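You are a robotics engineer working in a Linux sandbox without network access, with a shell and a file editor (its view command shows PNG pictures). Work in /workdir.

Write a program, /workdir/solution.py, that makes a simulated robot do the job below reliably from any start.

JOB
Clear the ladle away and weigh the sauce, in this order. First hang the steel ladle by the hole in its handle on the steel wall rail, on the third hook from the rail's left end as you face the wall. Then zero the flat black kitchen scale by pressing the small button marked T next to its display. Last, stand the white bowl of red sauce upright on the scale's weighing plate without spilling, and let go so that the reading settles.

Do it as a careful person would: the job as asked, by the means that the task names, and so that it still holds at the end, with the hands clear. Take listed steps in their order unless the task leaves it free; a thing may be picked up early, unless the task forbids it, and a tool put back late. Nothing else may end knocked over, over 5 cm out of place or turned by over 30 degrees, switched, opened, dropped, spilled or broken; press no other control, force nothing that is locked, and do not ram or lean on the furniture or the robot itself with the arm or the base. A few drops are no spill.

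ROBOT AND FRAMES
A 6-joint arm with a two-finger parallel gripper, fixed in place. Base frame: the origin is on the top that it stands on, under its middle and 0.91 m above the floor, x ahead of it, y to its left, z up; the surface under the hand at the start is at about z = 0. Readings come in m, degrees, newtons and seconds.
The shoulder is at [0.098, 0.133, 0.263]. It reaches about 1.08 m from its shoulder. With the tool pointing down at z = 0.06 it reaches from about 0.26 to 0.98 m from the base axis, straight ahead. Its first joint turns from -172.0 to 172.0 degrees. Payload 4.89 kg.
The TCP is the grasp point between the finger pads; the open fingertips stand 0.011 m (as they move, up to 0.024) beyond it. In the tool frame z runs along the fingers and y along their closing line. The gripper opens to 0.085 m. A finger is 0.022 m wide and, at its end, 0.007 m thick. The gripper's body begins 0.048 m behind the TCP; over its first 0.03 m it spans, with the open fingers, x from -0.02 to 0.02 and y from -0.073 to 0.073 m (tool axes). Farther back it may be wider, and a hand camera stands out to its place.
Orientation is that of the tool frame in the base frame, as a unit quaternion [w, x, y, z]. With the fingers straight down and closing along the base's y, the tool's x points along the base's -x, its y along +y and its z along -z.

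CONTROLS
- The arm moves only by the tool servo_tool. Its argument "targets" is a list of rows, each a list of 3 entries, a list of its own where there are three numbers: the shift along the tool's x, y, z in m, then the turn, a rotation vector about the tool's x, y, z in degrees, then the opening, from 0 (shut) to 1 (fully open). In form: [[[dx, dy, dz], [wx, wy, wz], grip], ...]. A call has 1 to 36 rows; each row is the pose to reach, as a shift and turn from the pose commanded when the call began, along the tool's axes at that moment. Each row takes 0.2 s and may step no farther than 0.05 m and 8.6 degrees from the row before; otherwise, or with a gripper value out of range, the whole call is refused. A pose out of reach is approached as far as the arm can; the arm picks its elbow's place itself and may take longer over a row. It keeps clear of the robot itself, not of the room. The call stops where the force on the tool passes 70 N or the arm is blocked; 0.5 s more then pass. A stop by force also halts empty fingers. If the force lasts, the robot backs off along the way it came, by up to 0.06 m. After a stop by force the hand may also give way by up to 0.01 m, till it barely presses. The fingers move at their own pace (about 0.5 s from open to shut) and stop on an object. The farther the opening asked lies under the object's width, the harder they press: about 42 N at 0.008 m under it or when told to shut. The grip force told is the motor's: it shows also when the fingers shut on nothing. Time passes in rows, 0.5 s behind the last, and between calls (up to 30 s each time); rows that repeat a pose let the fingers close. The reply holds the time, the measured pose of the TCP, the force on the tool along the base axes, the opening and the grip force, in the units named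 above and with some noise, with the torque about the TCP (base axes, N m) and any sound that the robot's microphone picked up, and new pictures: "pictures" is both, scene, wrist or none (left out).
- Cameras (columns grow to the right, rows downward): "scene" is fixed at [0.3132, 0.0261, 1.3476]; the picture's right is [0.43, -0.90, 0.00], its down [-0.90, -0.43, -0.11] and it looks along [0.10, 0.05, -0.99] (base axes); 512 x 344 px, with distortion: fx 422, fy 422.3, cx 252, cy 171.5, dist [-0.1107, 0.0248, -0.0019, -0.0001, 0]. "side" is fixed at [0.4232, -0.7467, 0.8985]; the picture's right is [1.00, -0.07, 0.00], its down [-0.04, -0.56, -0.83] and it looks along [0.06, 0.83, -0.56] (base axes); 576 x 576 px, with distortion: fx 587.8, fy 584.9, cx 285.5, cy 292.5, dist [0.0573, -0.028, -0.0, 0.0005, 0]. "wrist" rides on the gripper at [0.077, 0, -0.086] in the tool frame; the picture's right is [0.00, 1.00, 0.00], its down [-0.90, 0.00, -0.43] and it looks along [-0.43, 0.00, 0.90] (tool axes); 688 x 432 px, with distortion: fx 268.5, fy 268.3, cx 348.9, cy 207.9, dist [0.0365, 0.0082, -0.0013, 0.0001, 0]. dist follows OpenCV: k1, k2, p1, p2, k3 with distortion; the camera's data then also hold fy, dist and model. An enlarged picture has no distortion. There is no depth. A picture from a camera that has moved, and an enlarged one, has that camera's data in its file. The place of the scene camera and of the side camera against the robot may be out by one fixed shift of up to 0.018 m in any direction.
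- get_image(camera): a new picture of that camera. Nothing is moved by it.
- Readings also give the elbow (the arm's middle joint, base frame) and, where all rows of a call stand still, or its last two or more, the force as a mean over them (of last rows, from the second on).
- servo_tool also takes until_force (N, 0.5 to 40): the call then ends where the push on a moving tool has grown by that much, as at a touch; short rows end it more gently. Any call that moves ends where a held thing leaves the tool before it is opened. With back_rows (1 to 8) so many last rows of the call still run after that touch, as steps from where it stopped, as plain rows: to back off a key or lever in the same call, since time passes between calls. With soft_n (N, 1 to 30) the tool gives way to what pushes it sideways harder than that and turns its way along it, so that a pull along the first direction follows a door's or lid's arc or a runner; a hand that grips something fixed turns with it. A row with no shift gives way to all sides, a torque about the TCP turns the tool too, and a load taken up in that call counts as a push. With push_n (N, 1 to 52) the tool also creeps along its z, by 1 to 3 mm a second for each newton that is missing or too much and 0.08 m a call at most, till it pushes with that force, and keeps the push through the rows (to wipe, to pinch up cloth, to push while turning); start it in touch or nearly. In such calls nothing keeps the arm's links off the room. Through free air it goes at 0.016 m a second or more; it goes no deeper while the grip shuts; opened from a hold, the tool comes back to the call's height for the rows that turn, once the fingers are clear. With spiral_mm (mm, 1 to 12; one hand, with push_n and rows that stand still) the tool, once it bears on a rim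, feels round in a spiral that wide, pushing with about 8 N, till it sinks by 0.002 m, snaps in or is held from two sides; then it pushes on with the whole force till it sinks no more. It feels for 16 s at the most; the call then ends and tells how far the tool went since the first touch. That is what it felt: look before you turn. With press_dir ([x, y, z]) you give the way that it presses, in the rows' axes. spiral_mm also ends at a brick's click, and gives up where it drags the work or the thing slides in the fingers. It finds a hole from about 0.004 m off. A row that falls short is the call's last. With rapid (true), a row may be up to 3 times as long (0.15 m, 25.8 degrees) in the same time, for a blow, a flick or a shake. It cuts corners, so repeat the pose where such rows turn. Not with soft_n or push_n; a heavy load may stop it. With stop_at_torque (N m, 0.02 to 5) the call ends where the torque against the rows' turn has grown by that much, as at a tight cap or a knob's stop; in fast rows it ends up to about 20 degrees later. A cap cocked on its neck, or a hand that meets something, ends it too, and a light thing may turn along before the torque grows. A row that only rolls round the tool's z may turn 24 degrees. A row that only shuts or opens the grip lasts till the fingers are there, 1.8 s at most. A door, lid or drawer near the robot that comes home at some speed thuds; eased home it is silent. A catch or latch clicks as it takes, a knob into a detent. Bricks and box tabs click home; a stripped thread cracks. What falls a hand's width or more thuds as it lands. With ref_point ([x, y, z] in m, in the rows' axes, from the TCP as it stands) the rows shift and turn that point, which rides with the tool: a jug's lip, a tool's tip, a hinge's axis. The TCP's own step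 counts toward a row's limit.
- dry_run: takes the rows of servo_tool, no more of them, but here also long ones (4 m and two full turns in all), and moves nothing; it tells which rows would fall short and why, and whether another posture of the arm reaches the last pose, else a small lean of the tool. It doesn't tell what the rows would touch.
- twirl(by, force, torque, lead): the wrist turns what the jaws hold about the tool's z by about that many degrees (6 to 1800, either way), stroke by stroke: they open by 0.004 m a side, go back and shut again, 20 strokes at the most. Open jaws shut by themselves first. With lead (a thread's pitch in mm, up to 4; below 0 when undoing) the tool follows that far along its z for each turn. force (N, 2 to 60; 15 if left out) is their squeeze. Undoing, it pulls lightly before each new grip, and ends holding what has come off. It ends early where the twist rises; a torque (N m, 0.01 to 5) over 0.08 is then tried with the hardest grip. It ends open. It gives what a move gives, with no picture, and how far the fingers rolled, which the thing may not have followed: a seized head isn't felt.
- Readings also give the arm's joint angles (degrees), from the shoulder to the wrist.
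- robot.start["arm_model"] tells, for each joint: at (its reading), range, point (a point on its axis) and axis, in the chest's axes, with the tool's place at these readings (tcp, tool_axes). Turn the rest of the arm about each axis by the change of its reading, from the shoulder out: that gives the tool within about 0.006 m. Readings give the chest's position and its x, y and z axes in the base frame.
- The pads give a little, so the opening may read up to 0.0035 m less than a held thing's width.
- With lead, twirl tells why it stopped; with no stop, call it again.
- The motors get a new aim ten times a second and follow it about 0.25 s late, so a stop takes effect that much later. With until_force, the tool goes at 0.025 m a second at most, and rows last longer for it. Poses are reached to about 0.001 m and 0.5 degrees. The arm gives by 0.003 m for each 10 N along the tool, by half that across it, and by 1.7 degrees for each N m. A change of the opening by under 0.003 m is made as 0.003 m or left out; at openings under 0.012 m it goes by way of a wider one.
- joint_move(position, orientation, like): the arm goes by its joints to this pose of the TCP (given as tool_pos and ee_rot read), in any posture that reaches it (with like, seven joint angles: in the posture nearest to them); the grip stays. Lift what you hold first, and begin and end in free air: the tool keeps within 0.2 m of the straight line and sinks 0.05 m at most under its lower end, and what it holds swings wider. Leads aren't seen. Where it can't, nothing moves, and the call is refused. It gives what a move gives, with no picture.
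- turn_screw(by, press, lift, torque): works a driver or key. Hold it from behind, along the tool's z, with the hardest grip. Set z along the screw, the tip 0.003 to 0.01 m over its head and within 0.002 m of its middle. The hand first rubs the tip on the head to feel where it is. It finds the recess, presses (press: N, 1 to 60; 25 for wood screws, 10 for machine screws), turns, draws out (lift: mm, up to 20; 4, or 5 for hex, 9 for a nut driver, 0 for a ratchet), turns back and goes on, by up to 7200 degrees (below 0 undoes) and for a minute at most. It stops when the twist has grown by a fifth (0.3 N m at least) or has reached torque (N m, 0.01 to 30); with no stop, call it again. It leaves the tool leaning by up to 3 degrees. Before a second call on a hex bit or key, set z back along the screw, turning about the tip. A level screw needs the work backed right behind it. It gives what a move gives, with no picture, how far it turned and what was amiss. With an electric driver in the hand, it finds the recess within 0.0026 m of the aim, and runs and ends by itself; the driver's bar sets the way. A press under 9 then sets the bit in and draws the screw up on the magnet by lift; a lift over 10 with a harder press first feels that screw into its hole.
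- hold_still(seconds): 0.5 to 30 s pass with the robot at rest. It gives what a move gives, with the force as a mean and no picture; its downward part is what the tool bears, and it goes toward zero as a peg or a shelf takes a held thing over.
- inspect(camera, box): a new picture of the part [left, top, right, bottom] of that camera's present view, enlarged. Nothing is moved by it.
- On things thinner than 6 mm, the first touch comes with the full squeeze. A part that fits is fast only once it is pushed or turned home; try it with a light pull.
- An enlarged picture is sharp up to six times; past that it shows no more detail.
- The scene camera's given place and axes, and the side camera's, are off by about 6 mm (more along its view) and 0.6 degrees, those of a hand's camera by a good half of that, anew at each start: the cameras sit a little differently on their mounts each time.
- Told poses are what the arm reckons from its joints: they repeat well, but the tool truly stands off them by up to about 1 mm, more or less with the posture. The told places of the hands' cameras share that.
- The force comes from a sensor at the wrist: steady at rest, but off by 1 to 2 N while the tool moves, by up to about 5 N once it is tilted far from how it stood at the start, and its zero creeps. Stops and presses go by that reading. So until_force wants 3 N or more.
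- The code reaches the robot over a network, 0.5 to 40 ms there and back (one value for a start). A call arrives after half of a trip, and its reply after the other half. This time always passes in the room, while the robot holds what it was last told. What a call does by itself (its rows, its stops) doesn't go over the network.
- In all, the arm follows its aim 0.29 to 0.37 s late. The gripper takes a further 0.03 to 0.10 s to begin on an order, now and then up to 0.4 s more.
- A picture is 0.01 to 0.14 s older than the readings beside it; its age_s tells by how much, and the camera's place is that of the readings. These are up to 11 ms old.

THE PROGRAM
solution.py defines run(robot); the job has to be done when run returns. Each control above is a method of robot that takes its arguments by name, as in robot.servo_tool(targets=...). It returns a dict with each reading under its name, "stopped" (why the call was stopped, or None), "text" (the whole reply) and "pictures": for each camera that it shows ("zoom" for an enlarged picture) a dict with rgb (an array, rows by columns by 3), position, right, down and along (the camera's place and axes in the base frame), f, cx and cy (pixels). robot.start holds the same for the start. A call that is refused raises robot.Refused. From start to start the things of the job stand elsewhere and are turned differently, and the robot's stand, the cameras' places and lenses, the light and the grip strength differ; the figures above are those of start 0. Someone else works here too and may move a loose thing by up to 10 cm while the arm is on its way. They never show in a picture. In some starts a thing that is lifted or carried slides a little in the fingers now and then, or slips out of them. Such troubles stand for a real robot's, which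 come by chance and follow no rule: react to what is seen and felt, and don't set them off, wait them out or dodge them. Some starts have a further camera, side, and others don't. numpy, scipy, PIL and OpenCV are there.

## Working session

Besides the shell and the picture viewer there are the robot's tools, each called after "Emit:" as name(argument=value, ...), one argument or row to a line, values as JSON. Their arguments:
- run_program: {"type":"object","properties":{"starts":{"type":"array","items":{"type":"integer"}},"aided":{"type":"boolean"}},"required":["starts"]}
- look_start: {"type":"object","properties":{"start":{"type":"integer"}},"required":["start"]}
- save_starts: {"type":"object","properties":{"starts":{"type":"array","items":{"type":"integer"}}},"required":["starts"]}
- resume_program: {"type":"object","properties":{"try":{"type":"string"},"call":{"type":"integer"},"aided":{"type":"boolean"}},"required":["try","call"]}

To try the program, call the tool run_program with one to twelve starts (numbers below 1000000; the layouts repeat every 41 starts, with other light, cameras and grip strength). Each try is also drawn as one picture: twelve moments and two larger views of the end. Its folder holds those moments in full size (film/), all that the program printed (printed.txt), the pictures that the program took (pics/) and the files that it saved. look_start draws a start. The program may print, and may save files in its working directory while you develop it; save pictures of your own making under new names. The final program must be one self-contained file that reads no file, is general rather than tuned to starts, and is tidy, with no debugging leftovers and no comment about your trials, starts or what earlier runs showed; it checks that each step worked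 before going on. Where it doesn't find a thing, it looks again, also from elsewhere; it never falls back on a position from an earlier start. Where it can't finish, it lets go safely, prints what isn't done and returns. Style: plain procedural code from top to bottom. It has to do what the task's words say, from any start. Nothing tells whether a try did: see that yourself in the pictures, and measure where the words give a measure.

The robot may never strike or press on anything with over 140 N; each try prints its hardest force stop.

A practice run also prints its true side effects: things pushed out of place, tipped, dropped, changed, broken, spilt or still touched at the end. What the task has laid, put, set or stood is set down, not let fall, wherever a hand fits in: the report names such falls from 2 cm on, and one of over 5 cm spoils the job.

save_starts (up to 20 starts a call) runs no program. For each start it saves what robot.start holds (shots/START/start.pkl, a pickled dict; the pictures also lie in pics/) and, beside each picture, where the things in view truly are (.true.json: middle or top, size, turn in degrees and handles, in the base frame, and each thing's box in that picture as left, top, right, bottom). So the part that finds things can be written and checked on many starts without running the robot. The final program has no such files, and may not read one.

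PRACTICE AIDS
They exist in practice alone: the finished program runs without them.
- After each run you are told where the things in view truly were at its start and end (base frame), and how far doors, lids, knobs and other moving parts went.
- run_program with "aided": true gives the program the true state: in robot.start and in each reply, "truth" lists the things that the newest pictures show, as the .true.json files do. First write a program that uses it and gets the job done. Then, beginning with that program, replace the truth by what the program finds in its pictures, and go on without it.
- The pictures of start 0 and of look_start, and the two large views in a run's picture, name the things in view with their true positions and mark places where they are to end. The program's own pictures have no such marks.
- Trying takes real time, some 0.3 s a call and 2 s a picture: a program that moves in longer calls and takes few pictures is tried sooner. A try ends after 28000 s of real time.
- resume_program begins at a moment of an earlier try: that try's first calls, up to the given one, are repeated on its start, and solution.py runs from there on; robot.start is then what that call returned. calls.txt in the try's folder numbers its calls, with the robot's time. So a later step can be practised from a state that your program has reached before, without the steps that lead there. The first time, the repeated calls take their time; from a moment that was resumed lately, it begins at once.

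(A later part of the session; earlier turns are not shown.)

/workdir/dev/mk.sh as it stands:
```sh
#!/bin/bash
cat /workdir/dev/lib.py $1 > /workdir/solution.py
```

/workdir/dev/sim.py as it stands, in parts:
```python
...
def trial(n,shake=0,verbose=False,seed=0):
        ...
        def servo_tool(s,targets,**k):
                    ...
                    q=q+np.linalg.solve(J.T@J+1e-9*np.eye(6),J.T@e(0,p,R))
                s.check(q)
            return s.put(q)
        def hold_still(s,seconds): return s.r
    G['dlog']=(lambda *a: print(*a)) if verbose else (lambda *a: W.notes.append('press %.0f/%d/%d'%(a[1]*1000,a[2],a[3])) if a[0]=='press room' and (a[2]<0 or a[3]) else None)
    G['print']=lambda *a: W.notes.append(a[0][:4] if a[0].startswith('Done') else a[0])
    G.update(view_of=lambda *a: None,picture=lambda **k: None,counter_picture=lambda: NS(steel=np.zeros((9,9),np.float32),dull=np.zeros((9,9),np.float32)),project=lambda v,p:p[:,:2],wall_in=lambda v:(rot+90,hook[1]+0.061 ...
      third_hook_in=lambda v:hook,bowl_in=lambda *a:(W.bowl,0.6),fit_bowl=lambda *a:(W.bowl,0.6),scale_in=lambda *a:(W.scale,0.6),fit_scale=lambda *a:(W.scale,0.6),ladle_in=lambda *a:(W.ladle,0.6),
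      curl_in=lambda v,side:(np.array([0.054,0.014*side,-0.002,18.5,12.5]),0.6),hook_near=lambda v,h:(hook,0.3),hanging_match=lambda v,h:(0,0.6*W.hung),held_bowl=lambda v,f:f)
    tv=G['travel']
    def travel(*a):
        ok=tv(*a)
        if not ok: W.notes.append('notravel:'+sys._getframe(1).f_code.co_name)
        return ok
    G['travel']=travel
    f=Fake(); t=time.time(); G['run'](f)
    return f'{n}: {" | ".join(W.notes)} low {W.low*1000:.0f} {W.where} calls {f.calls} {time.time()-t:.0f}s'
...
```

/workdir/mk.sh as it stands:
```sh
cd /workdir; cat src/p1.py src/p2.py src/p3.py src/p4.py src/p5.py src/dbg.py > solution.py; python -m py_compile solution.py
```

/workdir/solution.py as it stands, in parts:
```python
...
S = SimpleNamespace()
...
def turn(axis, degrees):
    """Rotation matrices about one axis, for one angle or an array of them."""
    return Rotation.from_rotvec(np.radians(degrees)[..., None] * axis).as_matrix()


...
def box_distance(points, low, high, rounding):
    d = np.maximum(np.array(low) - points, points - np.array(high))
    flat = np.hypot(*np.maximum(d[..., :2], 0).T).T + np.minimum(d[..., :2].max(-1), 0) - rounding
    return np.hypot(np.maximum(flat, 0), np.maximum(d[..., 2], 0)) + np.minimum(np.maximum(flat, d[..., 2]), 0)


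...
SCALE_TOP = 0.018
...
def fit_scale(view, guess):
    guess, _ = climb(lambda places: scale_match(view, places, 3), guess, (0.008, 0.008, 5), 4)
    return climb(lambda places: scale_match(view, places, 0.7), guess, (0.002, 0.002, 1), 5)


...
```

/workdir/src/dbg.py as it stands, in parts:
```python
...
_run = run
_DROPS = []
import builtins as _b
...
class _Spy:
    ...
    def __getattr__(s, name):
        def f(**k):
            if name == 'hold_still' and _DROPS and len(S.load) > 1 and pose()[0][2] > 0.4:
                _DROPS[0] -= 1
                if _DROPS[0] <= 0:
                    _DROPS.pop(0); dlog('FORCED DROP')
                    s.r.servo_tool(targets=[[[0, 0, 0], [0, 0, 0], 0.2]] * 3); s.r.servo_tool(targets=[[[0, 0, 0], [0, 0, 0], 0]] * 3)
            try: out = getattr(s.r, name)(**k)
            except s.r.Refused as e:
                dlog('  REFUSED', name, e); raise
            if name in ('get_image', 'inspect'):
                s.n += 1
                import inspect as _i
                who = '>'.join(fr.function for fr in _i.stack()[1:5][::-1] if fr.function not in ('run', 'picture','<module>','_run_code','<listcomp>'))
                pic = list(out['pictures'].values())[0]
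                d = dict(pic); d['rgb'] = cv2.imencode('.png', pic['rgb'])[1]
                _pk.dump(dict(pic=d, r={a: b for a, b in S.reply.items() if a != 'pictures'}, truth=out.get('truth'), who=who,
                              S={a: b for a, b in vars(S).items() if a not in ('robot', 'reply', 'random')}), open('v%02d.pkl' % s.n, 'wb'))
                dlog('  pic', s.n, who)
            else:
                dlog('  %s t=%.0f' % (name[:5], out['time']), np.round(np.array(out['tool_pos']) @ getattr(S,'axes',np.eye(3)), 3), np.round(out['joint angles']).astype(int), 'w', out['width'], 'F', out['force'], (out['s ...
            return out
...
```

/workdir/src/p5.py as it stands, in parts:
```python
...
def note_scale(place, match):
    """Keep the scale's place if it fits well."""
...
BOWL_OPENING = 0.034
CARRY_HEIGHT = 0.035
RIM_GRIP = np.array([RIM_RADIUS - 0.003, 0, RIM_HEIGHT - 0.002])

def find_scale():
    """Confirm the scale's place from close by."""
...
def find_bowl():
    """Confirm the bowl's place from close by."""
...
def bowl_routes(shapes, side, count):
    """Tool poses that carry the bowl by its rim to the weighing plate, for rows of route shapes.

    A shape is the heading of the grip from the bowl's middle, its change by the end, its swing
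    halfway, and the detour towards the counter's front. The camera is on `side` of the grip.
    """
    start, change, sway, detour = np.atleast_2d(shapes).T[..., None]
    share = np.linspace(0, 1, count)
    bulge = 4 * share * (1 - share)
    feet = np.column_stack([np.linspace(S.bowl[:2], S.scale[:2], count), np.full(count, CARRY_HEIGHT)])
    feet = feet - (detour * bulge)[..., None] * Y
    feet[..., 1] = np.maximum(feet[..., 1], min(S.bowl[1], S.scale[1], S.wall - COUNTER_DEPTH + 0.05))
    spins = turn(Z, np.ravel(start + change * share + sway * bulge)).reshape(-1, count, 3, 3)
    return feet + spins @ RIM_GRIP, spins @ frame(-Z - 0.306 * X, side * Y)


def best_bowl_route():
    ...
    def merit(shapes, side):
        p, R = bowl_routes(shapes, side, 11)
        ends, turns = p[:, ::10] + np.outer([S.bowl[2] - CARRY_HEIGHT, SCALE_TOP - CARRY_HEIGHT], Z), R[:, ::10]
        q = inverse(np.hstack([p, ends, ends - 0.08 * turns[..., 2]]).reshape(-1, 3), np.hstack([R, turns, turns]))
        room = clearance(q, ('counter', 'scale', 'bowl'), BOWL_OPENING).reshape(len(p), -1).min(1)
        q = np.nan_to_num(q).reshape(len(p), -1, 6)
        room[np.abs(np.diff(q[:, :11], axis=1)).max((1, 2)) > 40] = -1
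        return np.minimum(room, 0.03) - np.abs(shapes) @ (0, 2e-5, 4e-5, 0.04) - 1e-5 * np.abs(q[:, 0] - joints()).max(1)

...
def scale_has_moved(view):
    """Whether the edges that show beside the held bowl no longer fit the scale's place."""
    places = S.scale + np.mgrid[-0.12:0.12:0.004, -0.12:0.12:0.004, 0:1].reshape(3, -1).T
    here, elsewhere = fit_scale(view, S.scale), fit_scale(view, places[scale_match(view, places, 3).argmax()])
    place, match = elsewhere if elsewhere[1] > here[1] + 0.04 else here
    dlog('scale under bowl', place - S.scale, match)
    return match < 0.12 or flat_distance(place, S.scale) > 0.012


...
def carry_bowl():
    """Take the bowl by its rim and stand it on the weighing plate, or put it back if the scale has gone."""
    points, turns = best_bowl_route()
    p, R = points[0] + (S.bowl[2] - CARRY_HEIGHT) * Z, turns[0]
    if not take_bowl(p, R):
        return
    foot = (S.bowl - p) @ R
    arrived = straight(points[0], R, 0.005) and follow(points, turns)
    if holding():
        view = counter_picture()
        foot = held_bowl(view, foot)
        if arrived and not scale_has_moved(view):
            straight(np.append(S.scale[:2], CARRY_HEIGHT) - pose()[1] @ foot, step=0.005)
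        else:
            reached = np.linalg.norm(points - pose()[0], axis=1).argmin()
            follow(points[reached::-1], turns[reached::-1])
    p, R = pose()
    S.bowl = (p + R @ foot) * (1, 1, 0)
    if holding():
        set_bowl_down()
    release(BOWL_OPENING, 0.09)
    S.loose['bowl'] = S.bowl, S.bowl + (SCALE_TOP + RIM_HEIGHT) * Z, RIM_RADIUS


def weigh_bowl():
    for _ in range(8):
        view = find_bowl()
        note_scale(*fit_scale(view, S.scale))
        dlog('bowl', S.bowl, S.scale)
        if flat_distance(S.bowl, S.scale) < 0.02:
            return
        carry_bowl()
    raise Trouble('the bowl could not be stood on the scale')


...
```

```bash
cd /workdir; python - <<'E'
s=open('src/p5.py').read()
s=s.replace("return match < 0.12 or","return match < 0.08 or")
s=s.replace('''        view = find_bowl()
        note_scale(*fit_scale(view, S.scale))
''','''        if scale_has_moved(find_bowl()):
            find_scale()
''')
s=s.replace("CARRY_HEIGHT = 0.035\n","# How high the bowl's foot is carried over the counter, and near the scale.\nLOW_CARRY, HIGH_CARRY = 0.015, 0.032\n")
s=s.replace('''    feet = np.column_stack([np.linspace(S.bowl[:2], S.scale[:2], count), np.full(count, CARRY_HEIGHT)])
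    feet = feet - (detour * bulge)[..., None] * Y
''','''    feet = np.linspace(S.bowl, np.append(S.scale[:2], 0), count) * (1, 1, 0) - (detour * bulge)[..., None] * Y
''')
s=s.replace('''    spins = turn(Z, np.ravel(start''','''    feet[..., 2] = np.interp(box_distance(feet, *S.loose['scale']), (0.07, 0.11), (HIGH_CARRY, LOW_CARRY))
    spins = turn(Z, np.ravel(start''')
s=s.replace('''        ends, turns = p[:, ::10] + np.outer([S.bowl[2] - CARRY_HEIGHT, SCALE_TOP - CARRY_HEIGHT], Z), R[:, ::10]
''','''        ends, turns = p[:, ::10] * (1, 1, 0) + np.outer(RIM_GRIP[2] + np.array([S.bowl[2], SCALE_TOP]), Z), R[:, ::10]
''')
s=s.replace("p, R = points[0] + (S.bowl[2] - CARRY_HEIGHT) * Z, turns[0]","p, R = np.append(points[0, :2], S.bowl[2] + RIM_GRIP[2]), turns[0]")
s=s.replace("np.append(S.scale[:2], CARRY_HEIGHT)","np.append(S.scale[:2], HIGH_CARRY)")
open('src/p5.py','w').write(s)
s=open('src/dbg.py').read()
s=s.replace("[0, 0, 0], 0.2]] * 3)","[0, 0, 0], 0.7]] * 4)")
open('src/dbg.py','w').write(s)
s=open('dev/sim.py').read()
s=s.replace("held_bowl=lambda v,f:f","held_bowl=lambda v,f:f,scale_has_moved=lambda v:False")
open('dev/sim.py','w').write(s)
E
grep -n CARRY_HEIGHT src/p*.py; sh mk.sh; sed -i 's/^_DROPS = \[\]/_DROPS = [1, 2]/' solution.py; cd dev; OMP_NUM_THREADS=1 timeout 580 python sim.py 0 2>&1 | sed 's/edge | moved [^|]* | face | //; s/press [^|]*| //' | grep -v "Done low \(17 rail/hand\|5 cupboard/wrist\) bring" | cut -c1-140 | head -50
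```

```text
2: Done low 14 bracket/elbow find_hook<run calls 46 8s
7: Done low 16 cupboard/elbow set_bowl_down<carry_bowl calls 44 7s
9: Done low 5 cupboard/hand find_hook<run calls 41 19s
17: Done low 16 cupboard/elbow set_bowl_down<carry_bowl calls 37 5s
22: Done low 11 bracket/elbow find_hook<run calls 45 15s
25: Done low 12 cupboard/elbow set_bowl_down<carry_bowl calls 50 8s
26: Done low 3 bracket/elbow bring_to_hook<hang_ladle calls 48 11s
28: Done low 3 bracket/elbow bring_to_hook<hang_ladle calls 44 7s
31: Done low -11 cupboard/hand find_hook<run calls 44 7s
33: Done low 8 shelf/forearm face_forward<find_hook calls 59 14s
34: Done low 12 cupboard/hand find_hook<run calls 43 7s
36: Done low 16 cupboard/elbow set_bowl_down<carry_bowl calls 49 8s
40: Done low 15 stand/hand take_ladle<hang_ladle calls 54 8s
```

Emit:
run_program(
  starts=[6,8,10,11,13],
  aided=true,
)

```text
start 6: the program ran to its end; ended at 241 s after 143 calls; force stops 0; side effects: none; picture: runs/027_start6/film.png
truly, at the start (base frame, m): sauce ladle middle [0.358, 0.165, 0.03], turned -138.0 degrees; third utensil rail hook top [0.4, 0.339, 0.515], turned 0.0 degrees; kitchen scale tare button middle [0.764, -0.136, 0.019], slid to -0.0 (shut 0.0, open 0.002); small bowl middle [0.331, -0.134, 0.034], turned -12.0 degrees; kitchen scale pan top [0.709, -0.032, 0.018], turned 0.0 degrees
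truly, at the end (base frame, m): sauce ladle middle [0.41, 0.342, 0.42], turned 150.0 degrees; third utensil rail hook top [0.4, 0.339, 0.515], turned 0.0 degrees; kitchen scale tare button middle [0.764, -0.136, 0.019], slid to -0.0 (shut 0.0, open 0.002); small bowl middle [0.71, -0.026, 0.052], turned -10.0 degrees; kitchen scale pan top [0.709, -0.032, 0.018], turned 0.0 degrees; kitchen scale middle [0.709, -0.05, 0.009], turned 0.0 degrees; blender speed dial middle [0.8, 0.165, 0.085], turned to 0.0 degrees (shut 0.0, open 120.0); blender jug middle [0.825, 0.258, 0.253], turned 0.0 degrees; blender lid middle [0.8, 0.258, 0.362], turned 0.0 degrees; blender middle [0.8, 0.258, 0.075], turned 0.0 degrees; stand mixer beater middle [1.11, 0.048, 0.131], turned to 0.0 degrees (shut 0.0, open 180.0); kitchen unit cupboard drawer middle [0.937, 0.025, -0.132], slid to 0.0 (shut 0.0, open 0.475); mixer bowl middle [1.128, 0.048, 0.116], turned 0.0 degrees; stand mixer head middle [1.11, 0.129, 0.286], turned to 0.0 degrees (shut 0.0, open 50.0)
truly, parts that move: kitchen scale tare button slides from 0 (shut) to 2 (open) mm: -0 at the start, -0 to 1.7 on the way, -0 at the end; top kitchen unit drawer slides from 0 (shut) to 475 (open) mm: 0 at the start, 0 to 0 on the way, 0 at the end; second kitchen unit drawer slides from 0 (shut) to 475 (open) mm: 0 at the start, 0 to 0 on the way, 0 at the end; blender speed dial turns from 0 (shut) to 120 (open) degrees: 0 at the start, 0 to 0 on the way, 0 at the end; kitchen unit cupboard drawer slides from 0 (shut) to 475 (open) mm: 0 at the start, 0 to 0 on the way, 0 at the end; stand mixer beater turns from 0 (shut) to 180 (open) degrees: 0 at the start, 0 to 0 on the way, 0 at the end; stand mixer head turns from 0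 (shut) to 50 (open) degrees: 0 at the start, 0 to 0 on the way, 0 at the end
Done: the ladle hangs on the third hook, the scale was zeroed, and the bowl stands on it.

start 8: the program ran to its end; ended at 253 s after 148 calls; force stops 0; side effects: none; picture: runs/027_start8/film.png
truly, at the start (base frame, m): sauce ladle middle [0.441, 0.212, 0.03], turned -158.0 degrees; third utensil rail hook top [0.4, 0.289, 0.515], turned 0.0 degrees; kitchen scale tare button middle [0.862, -0.186, 0.019], slid to -0.0 (shut 0.0, open 0.002); small bowl middle [0.443, -0.151, 0.034], turned 71.0 degrees; kitchen scale pan top [0.807, -0.082, 0.018], turned 0.0 degrees
truly, at the end (base frame, m): sauce ladle middle [0.409, 0.291, 0.421], turned 156.0 degrees; third utensil rail hook top [0.4, 0.289, 0.515], turned 0.0 degrees; kitchen scale tare button middle [0.862, -0.186, 0.019], slid to -0.0 (shut 0.0, open 0.002); small bowl middle [0.808, -0.081, 0.052], turned 52.0 degrees; kitchen scale pan top [0.807, -0.082, 0.018], turned 0.0 degrees; blender speed dial middle [0.8, 0.115, 0.085], turned to 0.0 degrees (shut 0.0, open 120.0); kitchen scale middle [0.807, -0.1, 0.009], turned 0.0 degrees; blender jug middle [0.825, 0.208, 0.253], turned 0.0 degrees; blender lid middle [0.8, 0.208, 0.362], turned 0.0 degrees; blender middle [0.8, 0.208, 0.075], turned 0.0 degrees; stand mixer beater middle [1.11, -0.002, 0.131], turned to 0.0 degrees (shut 0.0, open 180.0); mixer bowl middle [1.128, -0.002, 0.116], turned 0.0 degrees; stand mixer head middle [1.11, 0.079, 0.286], turned to 0.0 degrees (shut 0.0, open 50.0); kitchen unit cupboard drawer middle [0.937, -0.025, -0.132], slid to 0.0 (shut 0.0, open 0.475); stand mixer middle [1.11, 0.068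, 0.112], turned 0.0 degrees
truly, parts that move: kitchen scale tare button slides from 0 (shut) to 2 (open) mm: -0 at the start, -0 to 1.6 on the way, -0 at the end; top kitchen unit drawer slides from 0 (shut) to 475 (open) mm: 0 at the start, 0 to 0 on the way, 0 at the end; blender speed dial turns from 0 (shut) to 120 (open) degrees: 0 at the start, 0 to 0 on the way, 0 at the end; blender drive turns from 0 (shut) to 180 (open) degrees: -0 at the start, -0 to -0 on the way, -0 at the end; second kitchen unit drawer slides from 0 (shut) to 475 (open) mm: 0 at the start, 0 to 0 on the way, 0 at the end; spray bottle trigger turns from 0 (shut) to 20 (open) degrees: -0 at the start, -0 to -0 on the way, -0 at the end; stand mixer beater turns from 0 (shut) to 180 (open) degrees: 0 at the start, 0 to 0 on the way, 0 at the end; kitchen unit cupboard drawer slides from 0 (shut) to 475 (open) mm: 0 at the start, 0 to 0 on the way, 0 at the end
Done: the ladle hangs on the third hook, the scale was zeroed, and the bowl stands on it.

start 10: the program ran to its end; ended at 234 s after 148 calls; force stops 0; side effects: none; picture: runs/027_start10/film.png
truly, at the start (base frame, m): sauce ladle middle [0.311, 0.24, 0.03], turned -76.0 degrees; third utensil rail hook top [0.4, 0.339, 0.515], turned 0.0 degrees; kitchen scale tare button middle [0.805, -0.059, 0.019], slid to -0.0 (shut 0.0, open 0.002); small bowl middle [0.44, -0.011, 0.034], turned -126.0 degrees; kitchen scale pan top [0.75, 0.045, 0.018], turned 0.0 degrees
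truly, at the end (base frame, m): sauce ladle middle [0.389, 0.344, 0.42], turned 31.0 degrees; third utensil rail hook top [0.4, 0.339, 0.515], turned 0.0 degrees; kitchen scale tare button middle [0.805, -0.059, 0.019], slid to -0.0 (shut 0.0, open 0.002); small bowl middle [0.751, 0.048, 0.052], turned -124.0 degrees; kitchen scale pan top [0.75, 0.045, 0.018], turned 0.0 degrees; blender speed dial middle [0.8, 0.165, 0.085], turned to 0.0 degrees (shut 0.0, open 120.0); blender jug middle [0.825, 0.258, 0.253], turned 0.0 degrees; blender drive middle [0.8, 0.258, 0.147], turned to -0.0 degrees (shut 0.0, open 180.0); kitchen scale middle [0.75, 0.027, 0.009], turned 0.0 degrees; blender lid middle [0.8, 0.258, 0.362], turned 0.0 degrees; blender middle [0.8, 0.258, 0.075], turned 0.0 degrees; stand mixer head middle [1.11, 0.129, 0.286], turned to 0.0 degrees (shut 0.0, open 50.0); stand mixer beater middle [1.11, 0.048, 0.131], turned to 0.0 degrees (shut 0.0, open 180.0); mixer bowl middle [1.128, 0.048, 0.116], turned 0.0 degrees; stand mixer middle [1.11, 0.118, 0.112], turned 0.0 degrees
truly, parts that move: kitchen scale tare button slides from 0 (shut) to 2 (open) mm: -0 at the start, -0 to 1.8 on the way, -0 at the end; spray bottle trigger turns from 0 (shut) to 20 (open) degrees: -0 at the start, -0 to -0 on the way, -0 at the end; blender drive turns from 0 (shut) to 180 (open) degrees: -0 at the start, -0 to -0 on the way, -0 at the end; blender speed dial turns from 0 (shut) to 120 (open) degrees: 0 at the start, 0 to 0 on the way, 0 at the end; stand mixer beater turns from 0 (shut) to 180 (open) degrees: 0 at the start, 0 to 0 on the way, 0 at the end; stand mixer head turns from 0 (shut) to 50 (open) degrees: 0 at the start, 0 to 0 on the way, 0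 at the end
Done: the ladle hangs on the third hook, the scale was zeroed, and the bowl stands on it.

start 11: the program ran to its end; ended at 224 s after 142 calls; force stops 0; side effects: none; picture: runs/027_start11/film.png
truly, at the start (base frame, m): sauce ladle middle [0.47, 0.12, 0.03], turned 36.0 degrees; third utensil rail hook top [0.4, 0.339, 0.515], turned 0.0 degrees; kitchen scale tare button middle [0.734, -0.136, 0.019], slid to -0.0 (shut 0.0, open 0.002); small bowl middle [0.429, -0.132, 0.034], turned 123.0 degrees; kitchen scale pan top [0.679, -0.032, 0.018], turned 0.0 degrees; left wall cupboard door middle [0.65, 0.077, 0.969], turned to 0.0 degrees (shut 0.0, open 108.0)
truly, at the end (base frame, m): sauce ladle middle [0.391, 0.346, 0.42], turned 38.0 degrees; third utensil rail hook top [0.4, 0.339, 0.515], turned 0.0 degrees; kitchen scale tare button middle [0.734, -0.136, 0.019], slid to -0.0 (shut 0.0, open 0.002); small bowl middle [0.681, -0.032, 0.052], turned 121.0 degrees; kitchen scale pan top [0.679, -0.032, 0.018], turned 0.0 degrees; kitchen scale middle [0.679, -0.05, 0.009], turned 0.0 degrees; blender speed dial middle [0.8, 0.165, 0.085], turned to 0.0 degrees (shut 0.0, open 120.0); blender jug middle [0.825, 0.258, 0.253], turned 0.0 degrees; blender lid middle [0.8, 0.258, 0.362], turned 0.0 degrees; blender middle [0.8, 0.258, 0.075], turned 0.0 degrees; kitchen unit cupboard drawer middle [0.937, 0.025, -0.132], slid to 0.0 (shut 0.0, open 0.475); stand mixer beater middle [1.11, 0.048, 0.131], turned to 0.0 degrees (shut 0.0, open 180.0)
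truly, parts that move: kitchen scale tare button slides from 0 (shut) to 2 (open) mm: -0 at the start, -0 to 1.6 on the way, -0 at the end; left wall cupboard door turns from 0 (shut) to 108 (open) degrees: 0 at the start, 0 to 0 on the way, 0 at the end; blender speed dial turns from 0 (shut) to 120 (open) degrees: 0 at the start, 0 to 0 on the way, 0 at the end; blender drive turns from 0 (shut) to 180 (open) degrees: -0 at the start, -0 to -0 on the way, -0 at the end; top kitchen unit drawer slides from 0 (shut) to 475 (open) mm: 0 at the start, 0 to 0 on the way, 0 at the end; second kitchen unit drawer slides from 0 (shut) to 475 (open) mm: 0 at the start, 0 to 0 on the way, 0 at the end; kitchen unit cupboard drawer slides from 0 (shut) to 475 (open) mm: 0 at the start, 0 to 0 on the way, 0 at the end; stand mixer beater turns from 0 (shut) to 180 (open) degrees: 0 at the start, 0 to 0 on the way, 0 at the end
Done: the ladle hangs on the third hook, the scale was zeroed, and the bowl stands on it.

start 13: the program ran to its end; ended at 238 s after 149 calls; force stops 0; side effects: none; picture: runs/027_start13/film.png
truly, at the start (base frame, m): sauce ladle middle [0.422, -0.035, 0.03], turned -66.0 degrees; third utensil rail hook top [0.4, 0.289, 0.515], turned 0.0 degrees; kitchen scale tare button middle [0.85, -0.186, 0.019], slid to -0.0 (shut 0.0, open 0.002); small bowl middle [0.606, -0.108, 0.034], turned -96.0 degrees; kitchen scale pan top [0.795, -0.082, 0.018], turned 0.0 degrees; left wall cupboard door middle [0.65, 0.027, 0.969], turned to 0.0 degrees (shut 0.0, open 108.0)
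truly, at the end (base frame, m): sauce ladle middle [0.409, 0.292, 0.42], turned 145.0 degrees; third utensil rail hook top [0.4, 0.289, 0.515], turned 0.0 degrees; kitchen scale tare button middle [0.85, -0.186, 0.019], slid to -0.0 (shut 0.0, open 0.002); small bowl middle [0.797, -0.081, 0.052], turned -95.0 degrees; kitchen scale pan top [0.795, -0.082, 0.018], turned 0.0 degrees; kitchen scale middle [0.795, -0.1, 0.009], turned 0.0 degrees; blender speed dial middle [0.8, 0.115, 0.085], turned to 0.0 degrees (shut 0.0, open 120.0); blender jug middle [0.825, 0.208, 0.253], turned 0.0 degrees; blender drive middle [0.8, 0.208, 0.147], turned to -0.0 degrees (shut 0.0, open 180.0); blender lid middle [0.8, 0.208, 0.362], turned 0.0 degrees; blender middle [0.8, 0.208, 0.075], turned 0.0 degrees; stand mixer beater middle [1.11, -0.002, 0.131], turned to 0.0 degrees (shut 0.0, open 180.0); mixer bowl middle [1.128, -0.002, 0.116], turned 0.0 degrees; stand mixer head middle [1.11, 0.079, 0.286], turned to 0.0 degrees (shut 0.0, open 50.0); kitchen unit cupboard drawer middle [0.937, -0.025, -0.132], slid to 0.0 (shut 0.0, open 0.475); stand mixer middle [1.11, 0.068, 0.112], turned 0.0 degrees
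truly, parts that move: kitchen scale tare button slides from 0 (shut) to 2 (open) mm: -0 at the start, -0 to 1.5 on the way, -0 at the end; left wall cupboard door turns from 0 (shut) to 108 (open) degrees: 0 at the start, 0 to 0 on the way, 0 at the end; blender speed dial turns from 0 (shut) to 120 (open) degrees: 0 at the start, 0 to 0 on the way, 0 at the end; blender drive turns from 0 (shut) to 180 (open) degrees: -0 at the start, -0 to -0 on the way, -0 at the end; second kitchen unit drawer slides from 0 (shut) to 475 (open) mm: 0 at the start, 0 to 0 on the way, 0 at the end; stand mixer beater turns from 0 (shut) to 180 (open) degrees: 0 at the start, 0 to 0 on the way, 0 at the end; stand mixer head turns from 0 (shut) to 50 (open) degrees: 0 at the start, 0 to 0 on the way, 0 at the end; kitchen unit cupboard drawer slides from 0 (shut) to 475 (open) mm: 0 at the start, 0 to 0 on the way, 0 at the end
Done: the ladle hangs on the third hook, the scale was zeroed, and the bowl stands on it.
```

```bash
cd /workdir; cat > lm.sh <<'E'
for f in runs/$1*/log.txt; do echo == $f; grep "^ladle\|^grip room\|^rake\|FORCED\|left the tool\|blocked\|its limit\|REFUSED\|Not done$2" $f | cut -c1-120; done | sed 's/\([0-9]\.[0-9][0-9][0-9]\)[0-9]*/\1/g; s/  */ /g'
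E
sh lm.sh 027
```

```text
== runs/027_start10/log.txt
ladle [ 0.302 0.275 -76.383 1.002] 0.656
grip room False 0.027 1 12
ladle [ 0.374 0.237 -59.173 83.532] 0.576
ladle [ 0.373 0.236 -59.172 81.804] 0.631
grip room True 0.019 1 3
FORCED DROP
FORCED DROP
ladle [ 0.457 0.201 -28.511 63.552 ] 0.637
ladle [ 0.458 0.201 -28.581 66.055] 0.629
grip room True 0.023 1 0
== runs/027_start11/log.txt
ladle [ 0.438 0.103 36.680 1.323] 0.565
grip room False 0.046 1 0
ladle [ 0.434 0.100 34.688 40.868] 0.536
grip room True 0.045 1 1
FORCED DROP
FORCED DROP
ladle [ 0.446 0.136 38.556 58.676] 0.576
ladle [ 0.446 0.137 38.773 65.674] 0.553
grip room True 0.046 1 0
== runs/027_start13/log.txt
ladle [ 0.409 0.000 -66.891 3.595] 0.596
grip room False 0.038 1 0
ladle [ 0.412 0.005 -65.384 -72.305 ] 0.517
grip room True 0.046 1 0
FORCED DROP
FORCED DROP
ladle [ 0.402 -0.034 -73.824 -52.917] 0.499
ladle [ 0.402 -0.034 -74.204 -53.645] 0.506
grip room True 0.046 1 0
== runs/027_start6/log.txt
ladle [ 0.386 0.190 -137.934 1.393] 0.615
grip room False 0.031 1 0
ladle [ 0.391 0.189 -136.457 -63.635] 0.604
grip room True 0.046 1 0
FORCED DROP
FORCED DROP
ladle [ 0.345 0.149 -126.436 -61.534] 0.611
ladle [ 0.344 0.148 -126.611 -64.697] 0.566
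grip room True 0.035 1 0
== runs/027_start8/log.txt
ladle [ 0.479 0.219 -158.394 2.262 ] 0.659
grip room False 0.018 1 0
ladle [ 0.468 0.140 -150.904 -63.925] 0.624
grip room True 0.030 1 0
FORCED DROP
FORCED DROP
ladle [ 0.450 0.182 145.122 -60.749] 0.601
ladle [ 0.450 0.183 144.818 -61.201] 0.576
grip room True 0.046 1 0
```

```bash
cd /workdir; python - <<'E'
s=open('src/dbg.py').read()
s=s.replace("s.r.servo_tool(targets=[[[0, 0, 0], [0, 0, 0], 0.7]] * 4); s.r.servo_tool(targets=[[[0, 0, 0], [0, 0, 0], 0]] * 3)",
"s.r.servo_tool(targets=[[[0, 0, 0], [0, 0, 0], 0.45]] * 2); s.r.servo_tool(targets=[[[0, 0, -0.14], [0, 0, 0], 0.45]] * 3, rapid=True); s.r.servo_tool(targets=[[[0, 0, 0], [0, 0, 0], 0]] * 3)")
open('src/dbg.py','w').write(s)
E
sh mk.sh; sed -i 's/^_DROPS = \[\]/_DROPS = [1, 2, 1]/' solution.py
```

```text
(no output)
```

Emit:
run_program(
  starts=[14,15,16,25],
  aided=true,
)

```text
start 14: the program ran to its end; ended at 518 s after 281 calls; force stops 0; side effects: ladle was dropped, not set down; picture: runs/028_start14/film.png
truly, at the start (base frame, m): sauce ladle middle [0.427, 0.088, 0.03], turned 128.0 degrees; third utensil rail hook top [0.4, 0.289, 0.515], turned 0.0 degrees; kitchen scale tare button middle [0.746, -0.186, 0.019], slid to -0.0 (shut 0.0, open 0.002); small bowl middle [0.436, -0.131, 0.034], turned 83.0 degrees; kitchen scale pan top [0.691, -0.082, 0.018], turned 0.0 degrees
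truly, at the end (base frame, m): sauce ladle middle [0.391, 0.296, 0.42], turned 39.0 degrees; third utensil rail hook top [0.4, 0.289, 0.515], turned 0.0 degrees; kitchen scale tare button middle [0.746, -0.186, 0.019], slid to -0.0 (shut 0.0, open 0.002); small bowl middle [0.694, -0.078, 0.052], turned 87.0 degrees; kitchen scale pan top [0.691, -0.082, 0.018], turned 0.0 degrees; kitchen scale middle [0.691, -0.1, 0.009], turned 0.0 degrees; blender speed dial middle [0.8, 0.115, 0.085], turned to 0.0 degrees (shut 0.0, open 120.0); blender jug middle [0.825, 0.208, 0.253], turned 0.0 degrees; blender lid middle [0.8, 0.208, 0.362], turned 0.0 degrees; blender middle [0.8, 0.208, 0.075], turned 0.0 degrees; stand mixer beater middle [1.11, -0.002, 0.131], turned to 0.0 degrees (shut 0.0, open 180.0); kitchen unit cupboard drawer middle [0.937, -0.025, -0.132], slid to 0.0 (shut 0.0, open 0.475); mixer bowl middle [1.128, -0.002, 0.116], turned 0.0 degrees; stand mixer head middle [1.11, 0.079, 0.286], turned to 0.0 degrees (shut 0.0, open 50.0)
truly, parts that move: kitchen scale tare button slides from 0 (shut) to 2 (open) mm: -0 at the start, -0 to 1.7 on the way, -0 at the end; top kitchen unit drawer slides from 0 (shut) to 475 (open) mm: 0 at the start, 0 to 0 on the way, 0 at the end; blender speed dial turns from 0 (shut) to 120 (open) degrees: 0 at the start, 0 to 0 on the way, 0 at the end; blender drive turns from 0 (shut) to 180 (open) degrees: -0 at the start, -0 to -0 on the way, -0 at the end; second kitchen unit drawer slides from 0 (shut) to 475 (open) mm: 0 at the start, 0 to 0 on the way, 0 at the end; kitchen unit cupboard drawer slides from 0 (shut) to 475 (open) mm: 0 at the start, 0 to 0 on the way, 0 at the end; stand mixer beater turns from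 0 (shut) to 180 (open) degrees: 0 at the start, 0 to 0 on the way, 0 at the end; stand mixer head turns from 0 (shut) to 50 (open) degrees: 0 at the start, 0 to 0 on the way, 0 at the end
Done: the ladle hangs on the third hook, the scale was zeroed, and the bowl stands on it.

start 15: the program ran to its end; ended at 288 s after 140 calls; force stops 0; side effects: ladle was dropped, not set down; picture: runs/028_start15/film.png
truly, at the start (base frame, m): sauce ladle middle [0.402, 0.107, 0.03], turned 32.0 degrees; third utensil rail hook top [0.4, 0.289, 0.515], turned 0.0 degrees; kitchen scale tare button middle [0.91, -0.186, 0.019], slid to -0.0 (shut 0.0, open 0.002); small bowl middle [0.509, -0.106, 0.034], turned -131.0 degrees; kitchen scale pan top [0.855, -0.082, 0.018], turned 0.0 degrees; left wall cupboard door middle [0.65, 0.027, 0.969], turned to 0.0 degrees (shut 0.0, open 108.0)
truly, at the end (base frame, m): sauce ladle middle [0.39, 0.293, 0.421], turned 32.0 degrees; third utensil rail hook top [0.4, 0.289, 0.515], turned 0.0 degrees; kitchen scale tare button middle [0.91, -0.186, 0.019], slid to -0.0 (shut 0.0, open 0.002); small bowl middle [0.855, -0.079, 0.052], turned -130.0 degrees; kitchen scale pan top [0.855, -0.082, 0.018], turned 0.0 degrees; kitchen scale middle [0.855, -0.1, 0.009], turned 0.0 degrees; blender speed dial middle [0.8, 0.115, 0.085], turned to 0.0 degrees (shut 0.0, open 120.0); stand mixer beater middle [1.11, -0.002, 0.131], turned to 0.0 degrees (shut 0.0, open 180.0); mixer bowl middle [1.128, -0.002, 0.116], turned 0.0 degrees; stand mixer head middle [1.11, 0.079, 0.286], turned to 0.0 degrees (shut 0.0, open 50.0); blender jug middle [0.825, 0.208, 0.253], turned 0.0 degrees; blender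 lid middle [0.8, 0.208, 0.362], turned 0.0 degrees; blender middle [0.8, 0.208, 0.075], turned 0.0 degrees; stand mixer middle [1.11, 0.068, 0.112], turned 0.0 degrees; kitchen unit cupboard drawer middle [0.937, -0.025, -0.132], slid to 0.0 (shut 0.0, open 0.475)
truly, parts that move: kitchen scale tare button slides from 0 (shut) to 2 (open) mm: -0 at the start, -0 to 2 on the way, -0 at the end; left wall cupboard door turns from 0 (shut) to 108 (open) degrees: 0 at the start, 0 to 0 on the way, 0 at the end; blender drive turns from 0 (shut) to 180 (open) degrees: -0 at the start, -0 to -0 on the way, -0 at the end; blender speed dial turns from 0 (shut) to 120 (open) degrees: 0 at the start, 0 to 0 on the way, 0 at the end; second kitchen unit drawer slides from 0 (shut) to 475 (open) mm: 0 at the start, 0 to 0 on the way, 0 at the end; spray bottle trigger turns from 0 (shut) to 20 (open) degrees: -0 at the start, -0 to -0 on the way, -0 at the end; kitchen unit cupboard drawer slides from 0 (shut) to 475 (open) mm: 0 at the start, 0 to 0 on the way, 0 at the end; stand mixer beater turns from 0 (shut) to 180 (open) degrees: 0 at the start, 0 to 0 on the way, 0 at the end
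Done: the ladle hangs on the third hook, the scale was zeroed, and the bowl stands on it.

start 16: the program ran to its end; ended at 457 s after 266 calls; force stops 0; side effects: none; picture: runs/028_start16/film.png
truly, at the start (base frame, m): sauce ladle middle [0.34, 0.059, 0.03], turned -100.0 degrees; third utensil rail hook top [0.4, 0.389, 0.515], turned 0.0 degrees; kitchen scale tare button middle [0.741, -0.086, 0.019], slid to -0.0 (shut 0.0, open 0.002); small bowl middle [0.486, -0.04, 0.034], turned 0.0 degrees; kitchen scale pan top [0.686, 0.018, 0.018], turned 0.0 degrees; left wall cupboard door middle [0.65, 0.127, 0.969], turned to 0.0 degrees (shut 0.0, open 108.0)
truly, at the end (base frame, m): sauce ladle middle [0.409, 0.395, 0.42], turned 137.0 degrees; third utensil rail hook top [0.4, 0.389, 0.515], turned 0.0 degrees; kitchen scale tare button middle [0.741, -0.086, 0.019], slid to -0.0 (shut 0.0, open 0.002); small bowl middle [0.689, 0.019, 0.052], turned -1.0 degrees; kitchen scale pan top [0.686, 0.018, 0.018], turned 0.0 degrees; kitchen scale middle [0.686, 0.0, 0.009], turned 0.0 degrees; blender speed dial middle [0.8, 0.215, 0.085], turned to 0.0 degrees (shut 0.0, open 120.0); blender jug middle [0.825, 0.308, 0.253], turned 0.0 degrees; blender drive middle [0.8, 0.308, 0.147], turned to -0.0 degrees (shut 0.0, open 180.0); blender lid middle [0.8, 0.308, 0.362], turned 0.0 degrees; blender middle [0.8, 0.308, 0.075], turned 0.0 degrees; kitchen unit cupboard drawer middle [0.937, 0.075, -0.132], slid to 0.0 (shut 0.0, open 0.475); stand mixer beater middle [1.11, 0.098, 0.131], turned to 0.0 degrees (shut 0.0, open 180.0); mixer bowl middle [1.128, 0.098, 0.116], turned 0.0 degrees; stand mixer head middle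 [1.11, 0.179, 0.286], turned to 0.0 degrees (shut 0.0, open 50.0)
truly, parts that move: kitchen scale tare button slides from 0 (shut) to 2 (open) mm: -0 at the start, -0 to 1.6 on the way, -0 at the end; left wall cupboard door turns from 0 (shut) to 108 (open) degrees: 0 at the start, 0 to 0 on the way, 0 at the end; top kitchen unit drawer slides from 0 (shut) to 475 (open) mm: 0 at the start, 0 to 0 on the way, 0 at the end; second kitchen unit drawer slides from 0 (shut) to 475 (open) mm: 0 at the start, 0 to 0 on the way, 0 at the end; third kitchen unit drawer slides from 0 (shut) to 475 (open) mm: 0 at the start, 0 to 0 on the way, 0 at the end; blender speed dial turns from 0 (shut) to 120 (open) degrees: 0 at the start, 0 to 0 on the way, 0 at the end; blender drive turns from 0 (shut) to 180 (open) degrees: -0 at the start, -0 to -0 on the way, -0 at the end; kitchen unit cupboard drawer slides from 0 (shut) to 475 (open) mm: 0 at the start, 0 to 0 on the way, 0 at the end
Done: the ladle hangs on the third hook, the scale was zeroed, and the bowl stands on it.

start 25: the program ran to its end; ended at 128 s after 72 calls; force stops 0; side effects: none; picture: runs/028_start25/film.png
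truly, at the start (base frame, m): sauce ladle middle [0.253, 0.233, 0.03], turned 0.0 degrees; third utensil rail hook top [0.35, 0.289, 0.515], turned 0.0 degrees; kitchen scale tare button middle [0.723, -0.186, 0.019], slid to -0.0 (shut 0.0, open 0.002); small bowl middle [0.317, -0.181, 0.034], turned 0.0 degrees; kitchen scale pan top [0.668, -0.082, 0.018], turned 0.0 degrees; blender lid middle [0.75, 0.208, 0.362], turned 0.0 degrees
truly, at the end (base frame, m): sauce ladle middle [0.186, 0.303, 0.026], turned 9.0 degrees; third utensil rail hook top [0.35, 0.289, 0.515], turned 0.0 degrees; kitchen scale tare button middle [0.723, -0.186, 0.019], slid to -0.0 (shut 0.0, open 0.002); small bowl middle [0.317, -0.181, 0.034], turned 0.0 degrees; kitchen scale pan top [0.668, -0.082, 0.018], turned 0.0 degrees; spray bottle middle [-0.052, 0.238, 0.135], turned 0.0 degrees; spray bottle trigger middle [-0.089, 0.238, 0.225], turned to -0.0 degrees (shut 0.0, open 20.0); top kitchen unit drawer middle [0.249, -0.025, -0.132], slid to 0.0 (shut 0.0, open 0.475)
truly, parts that move: kitchen scale tare button slides from 0 (shut) to 2 (open) mm: -0 at the start, -0 to -0 on the way, -0 at the end; top kitchen unit drawer slides from 0 (shut) to 475 (open) mm: 0 at the start, 0 to 0 on the way, 0 at the end; blender speed dial turns from 0 (shut) to 120 (open) degrees: 0 at the start, 0 to 0 on the way, 0 at the end; blender drive turns from 0 (shut) to 180 (open) degrees: -0 at the start, -0 to -0 on the way, -0 at the end; spray bottle trigger turns from 0 (shut) to 20 (open) degrees: -0 at the start, -0 to -0 on the way, -0 at the end; second kitchen unit drawer slides from 0 (shut) to 475 (open) mm: 0 at the start, 0 to 0 on the way, 0 at the end
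Not done: hanging the ladle, zeroing the scale, weighing the bowl (the ladle could not be hung).
```

```bash
cd /workdir; sh lm.sh 028
```

```text
== runs/028_start14/log.txt
ladle [ 0.45 0.058 127.550 3.491] 0.632
grip room False 0.046 1 0
ladle [ 0.452 0.055 125.763 38.155] 0.572
grip room True 0.031 1 0
ladle [ 0.446 0.053 131.571 39.162] 0.570
grip room True 0.036 1 0
FORCED DROP
ladle [ 0.577 0.25 -148.671 -130.175] 0.497
ladle [ 0.575 0.250 -149.642 -57.110] 0.605
grip room False 0.019 1 72
ladle [ 0.543 0.149 -137.371 -89.671] 0.503
grip room True 0.016 1 0
FORCED DROP
ladle [ 0.497 0.286 -169.366 -151.226 ] 0.262
ladle far [ 0.496 0.322 -33.309 35.642] 0.536
ladle [ 0.492 0.310 -32.973 36.875] 0.610
grip room False 0.007 1 54
ladle [ 0.476 0.155 -44.918 58.292] 0.571
grip room True 0.028 1 1
FORCED DROP
ladle [ 0.489 0.150 -19.513 39.455] 0.625
grip room True 0.021 1 0
ladle [ 0.493 0.157 30.394 43.229] 0.577
grip room True 0.046 1 0
== runs/028_start15/log.txt
ladle [ 0.368 0.088 31.556 1.563] 0.618
grip room False 0.026 1 0
ladle [ 0.418 0.144 27.429 68.163] 0.582
grip room True 0.032 1 1
FORCED DROP
FORCED DROP
FORCED DROP
ladle [ 0.058 0.220 12.239 35.579] 0.243
ladle far [ 0.640 0.085 161.353 53.022 ] 0.439
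ladle [ 0.635 0.078 158.106 63.119] 0.461
grip room True 0.023 1 0
 servo t=147 [0.639 0.076 0.079] [ -8 37 0 95 112 85 -167] w 0.0 F [-1.2, -0.6, 0.1] stopped in row 7: the h
ladle [ 0.639 0.075 145.400 93.999] 0.450
grip room True 0.021 1 0
== runs/028_start16/log.txt
ladle [ 0.347 0.094 -100.206 3.711] 0.597
grip room False 0.038 1 0
ladle [ 0.351 0.097 -98.598 -62.143] 0.535
grip room True 0.038 1 0
FORCED DROP
FORCED DROP
FORCED DROP
ladle [ 0.324 0.063 -103.885 -44.159] 0.568
ladle [ 0.325 0.064 -103.905 -38.002] 0.522
grip room True 0.038 1 0
 servo t=196 [0.402 0.274 0.486] [-16 -16 0 113 44 24 47] w 0.0 F [-2.6, -1.0, 1.6] stopped in row 8: the held thi
ladle [ 0.433 0.372 -126.388 38.933] 0.590
ladle [ 0.432 0.372 -127.237 44.662] 0.584
grip room False 0.015 1 12
ladle [ 0.427 0.239 -127.499 37.908] 0.589
grip room True 0.046 1 0
 servo t=260 [0.396 0.3 0.479] [-12 -24 0 123 73 19 52] w 0.0 F [-1.9, -1.2, 1.1] stopped in row 5: the held thi
ladle [ 0.528 0.367 -165.646 53.010] 0.338
ladle far [ 1.107 0.448 -178.712 13.941] 0.375
ladle far [ 0.53 0.367 -166.005 42.541] 0.506
ladle [ 0.529 0.366 -166.386 58.152] 0.624
grip room True 0.016 1 3
 servo t=306 [0.531 0.366 0.078] [ 24 34 0 104 133 89 -169] w 0.0 F [0.4, -0.1, -0.1] stopped in row 7: the h
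ladle [ 0.530 0.366 -178.402 90.084] 0.522
ladle [ 0.531 0.368 -177.767 78.309] 0.515
grip room True 0.013 1 0
 servo t=354 [0.368 0.231 0.172] [ 1 18 0 115 85 68 -102] w 0.0 F [-1.2, -0.5, -0.7] stopped in row 15: the
ladle [ 0.317 0.190 88.708 -56.215] 0.569
ladle [ 0.318 0.190 89.854 -62.018] 0.576
grip room True 0.039 1 3
== runs/028_start25/log.txt
ladle [ 0.216 0.234 -0.917 4.797] 0.608
grip room False 0.030 1 24
ladle [ 0.148 0.306 8.668 37.500] 0.541
ladle [ 0.149 0.306 9.201 34.760] 0.562
grip room False -0.020 1 57
rake -0.009 -1 2 50 20 [0.049 0.042 0.034 0.027]
ladle [ 0.148 0.306 8.764 36.039] 0.595
grip room False -0.019 1 57
rake -0.009 -1 2 50 20 [0.05 0.043 0.035 0.028]
ladle [ 0.148 0.306 8.654 36.405] 0.604
grip room False -0.019 1 57
rake -0.009 -1 2 50 20 [0.049 0.042 0.034 0.027]
ladle [ 0.148 0.306 8.585 38.407] 0.602
grip room False -0.019 1 57
rake -0.009 -1 2 50 20 [0.05 0.043 0.034 0.027]
ladle [ 0.147 0.306 8.648 36.070] 0.584
grip room False -0.019 1 57
rake -0.010 -1 3 40 20 [0.050 0.043 0.035 0.028]
ladle [ 0.148 0.306 8.997 35.457] 0.596
grip room False -0.019 1 57
rake -0.009 -1 2 50 20 [0.050 0.043 0.035 0.028 ]
ladle [ 0.148 0.306 8.579 36.787] 0.599
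grip room False -0.019 1 57
rake -0.009 -1 2 50 20 [0.049 0.043 0.035 0.028]
ladle [ 0.148 0.306 8.619 35.595] 0.610
grip room False -0.019 1 57
rake -0.009 -1 2 50 20 [0.049 0.043 0.035 0.028]
ladle [ 0.149 0.306 10.811 28.354 ] 0.586
grip room False -0.020 1 57
rake -0.009 -1 2 50 20 [0.050 0.043 0.034 0.027]
ladle [ 0.149 0.306 8.498 38.113] 0.589
grip room False -0.014 1 117
rake -0.009 -1 2 50 20 [0.049 0.042 0.034 0.027]
ladle [ 0.148 0.307 9.486 35.700] 0.558
grip room False -0.020 1 57
rake -0.009 -1 2 50 20 [0.049 0.042 0.034 0.027 ]
ladle [ 0.148 0.306 8.766 35.881] 0.602
grip room False -0.019 1 57
rake -0.009 -1 2 50 20 [0.049 0.043 0.034 0.028 ]
ladle [ 0.149 0.307 8.706 35.576] 0.569
grip room False -0.020 1 57
rake -0.010 -1 3 40 20 [0.048 0.041 0.033 0.027 ]
Not done: hanging the ladle, zeroing the scale, weighing the bowl (the ladle could not be hung).
```

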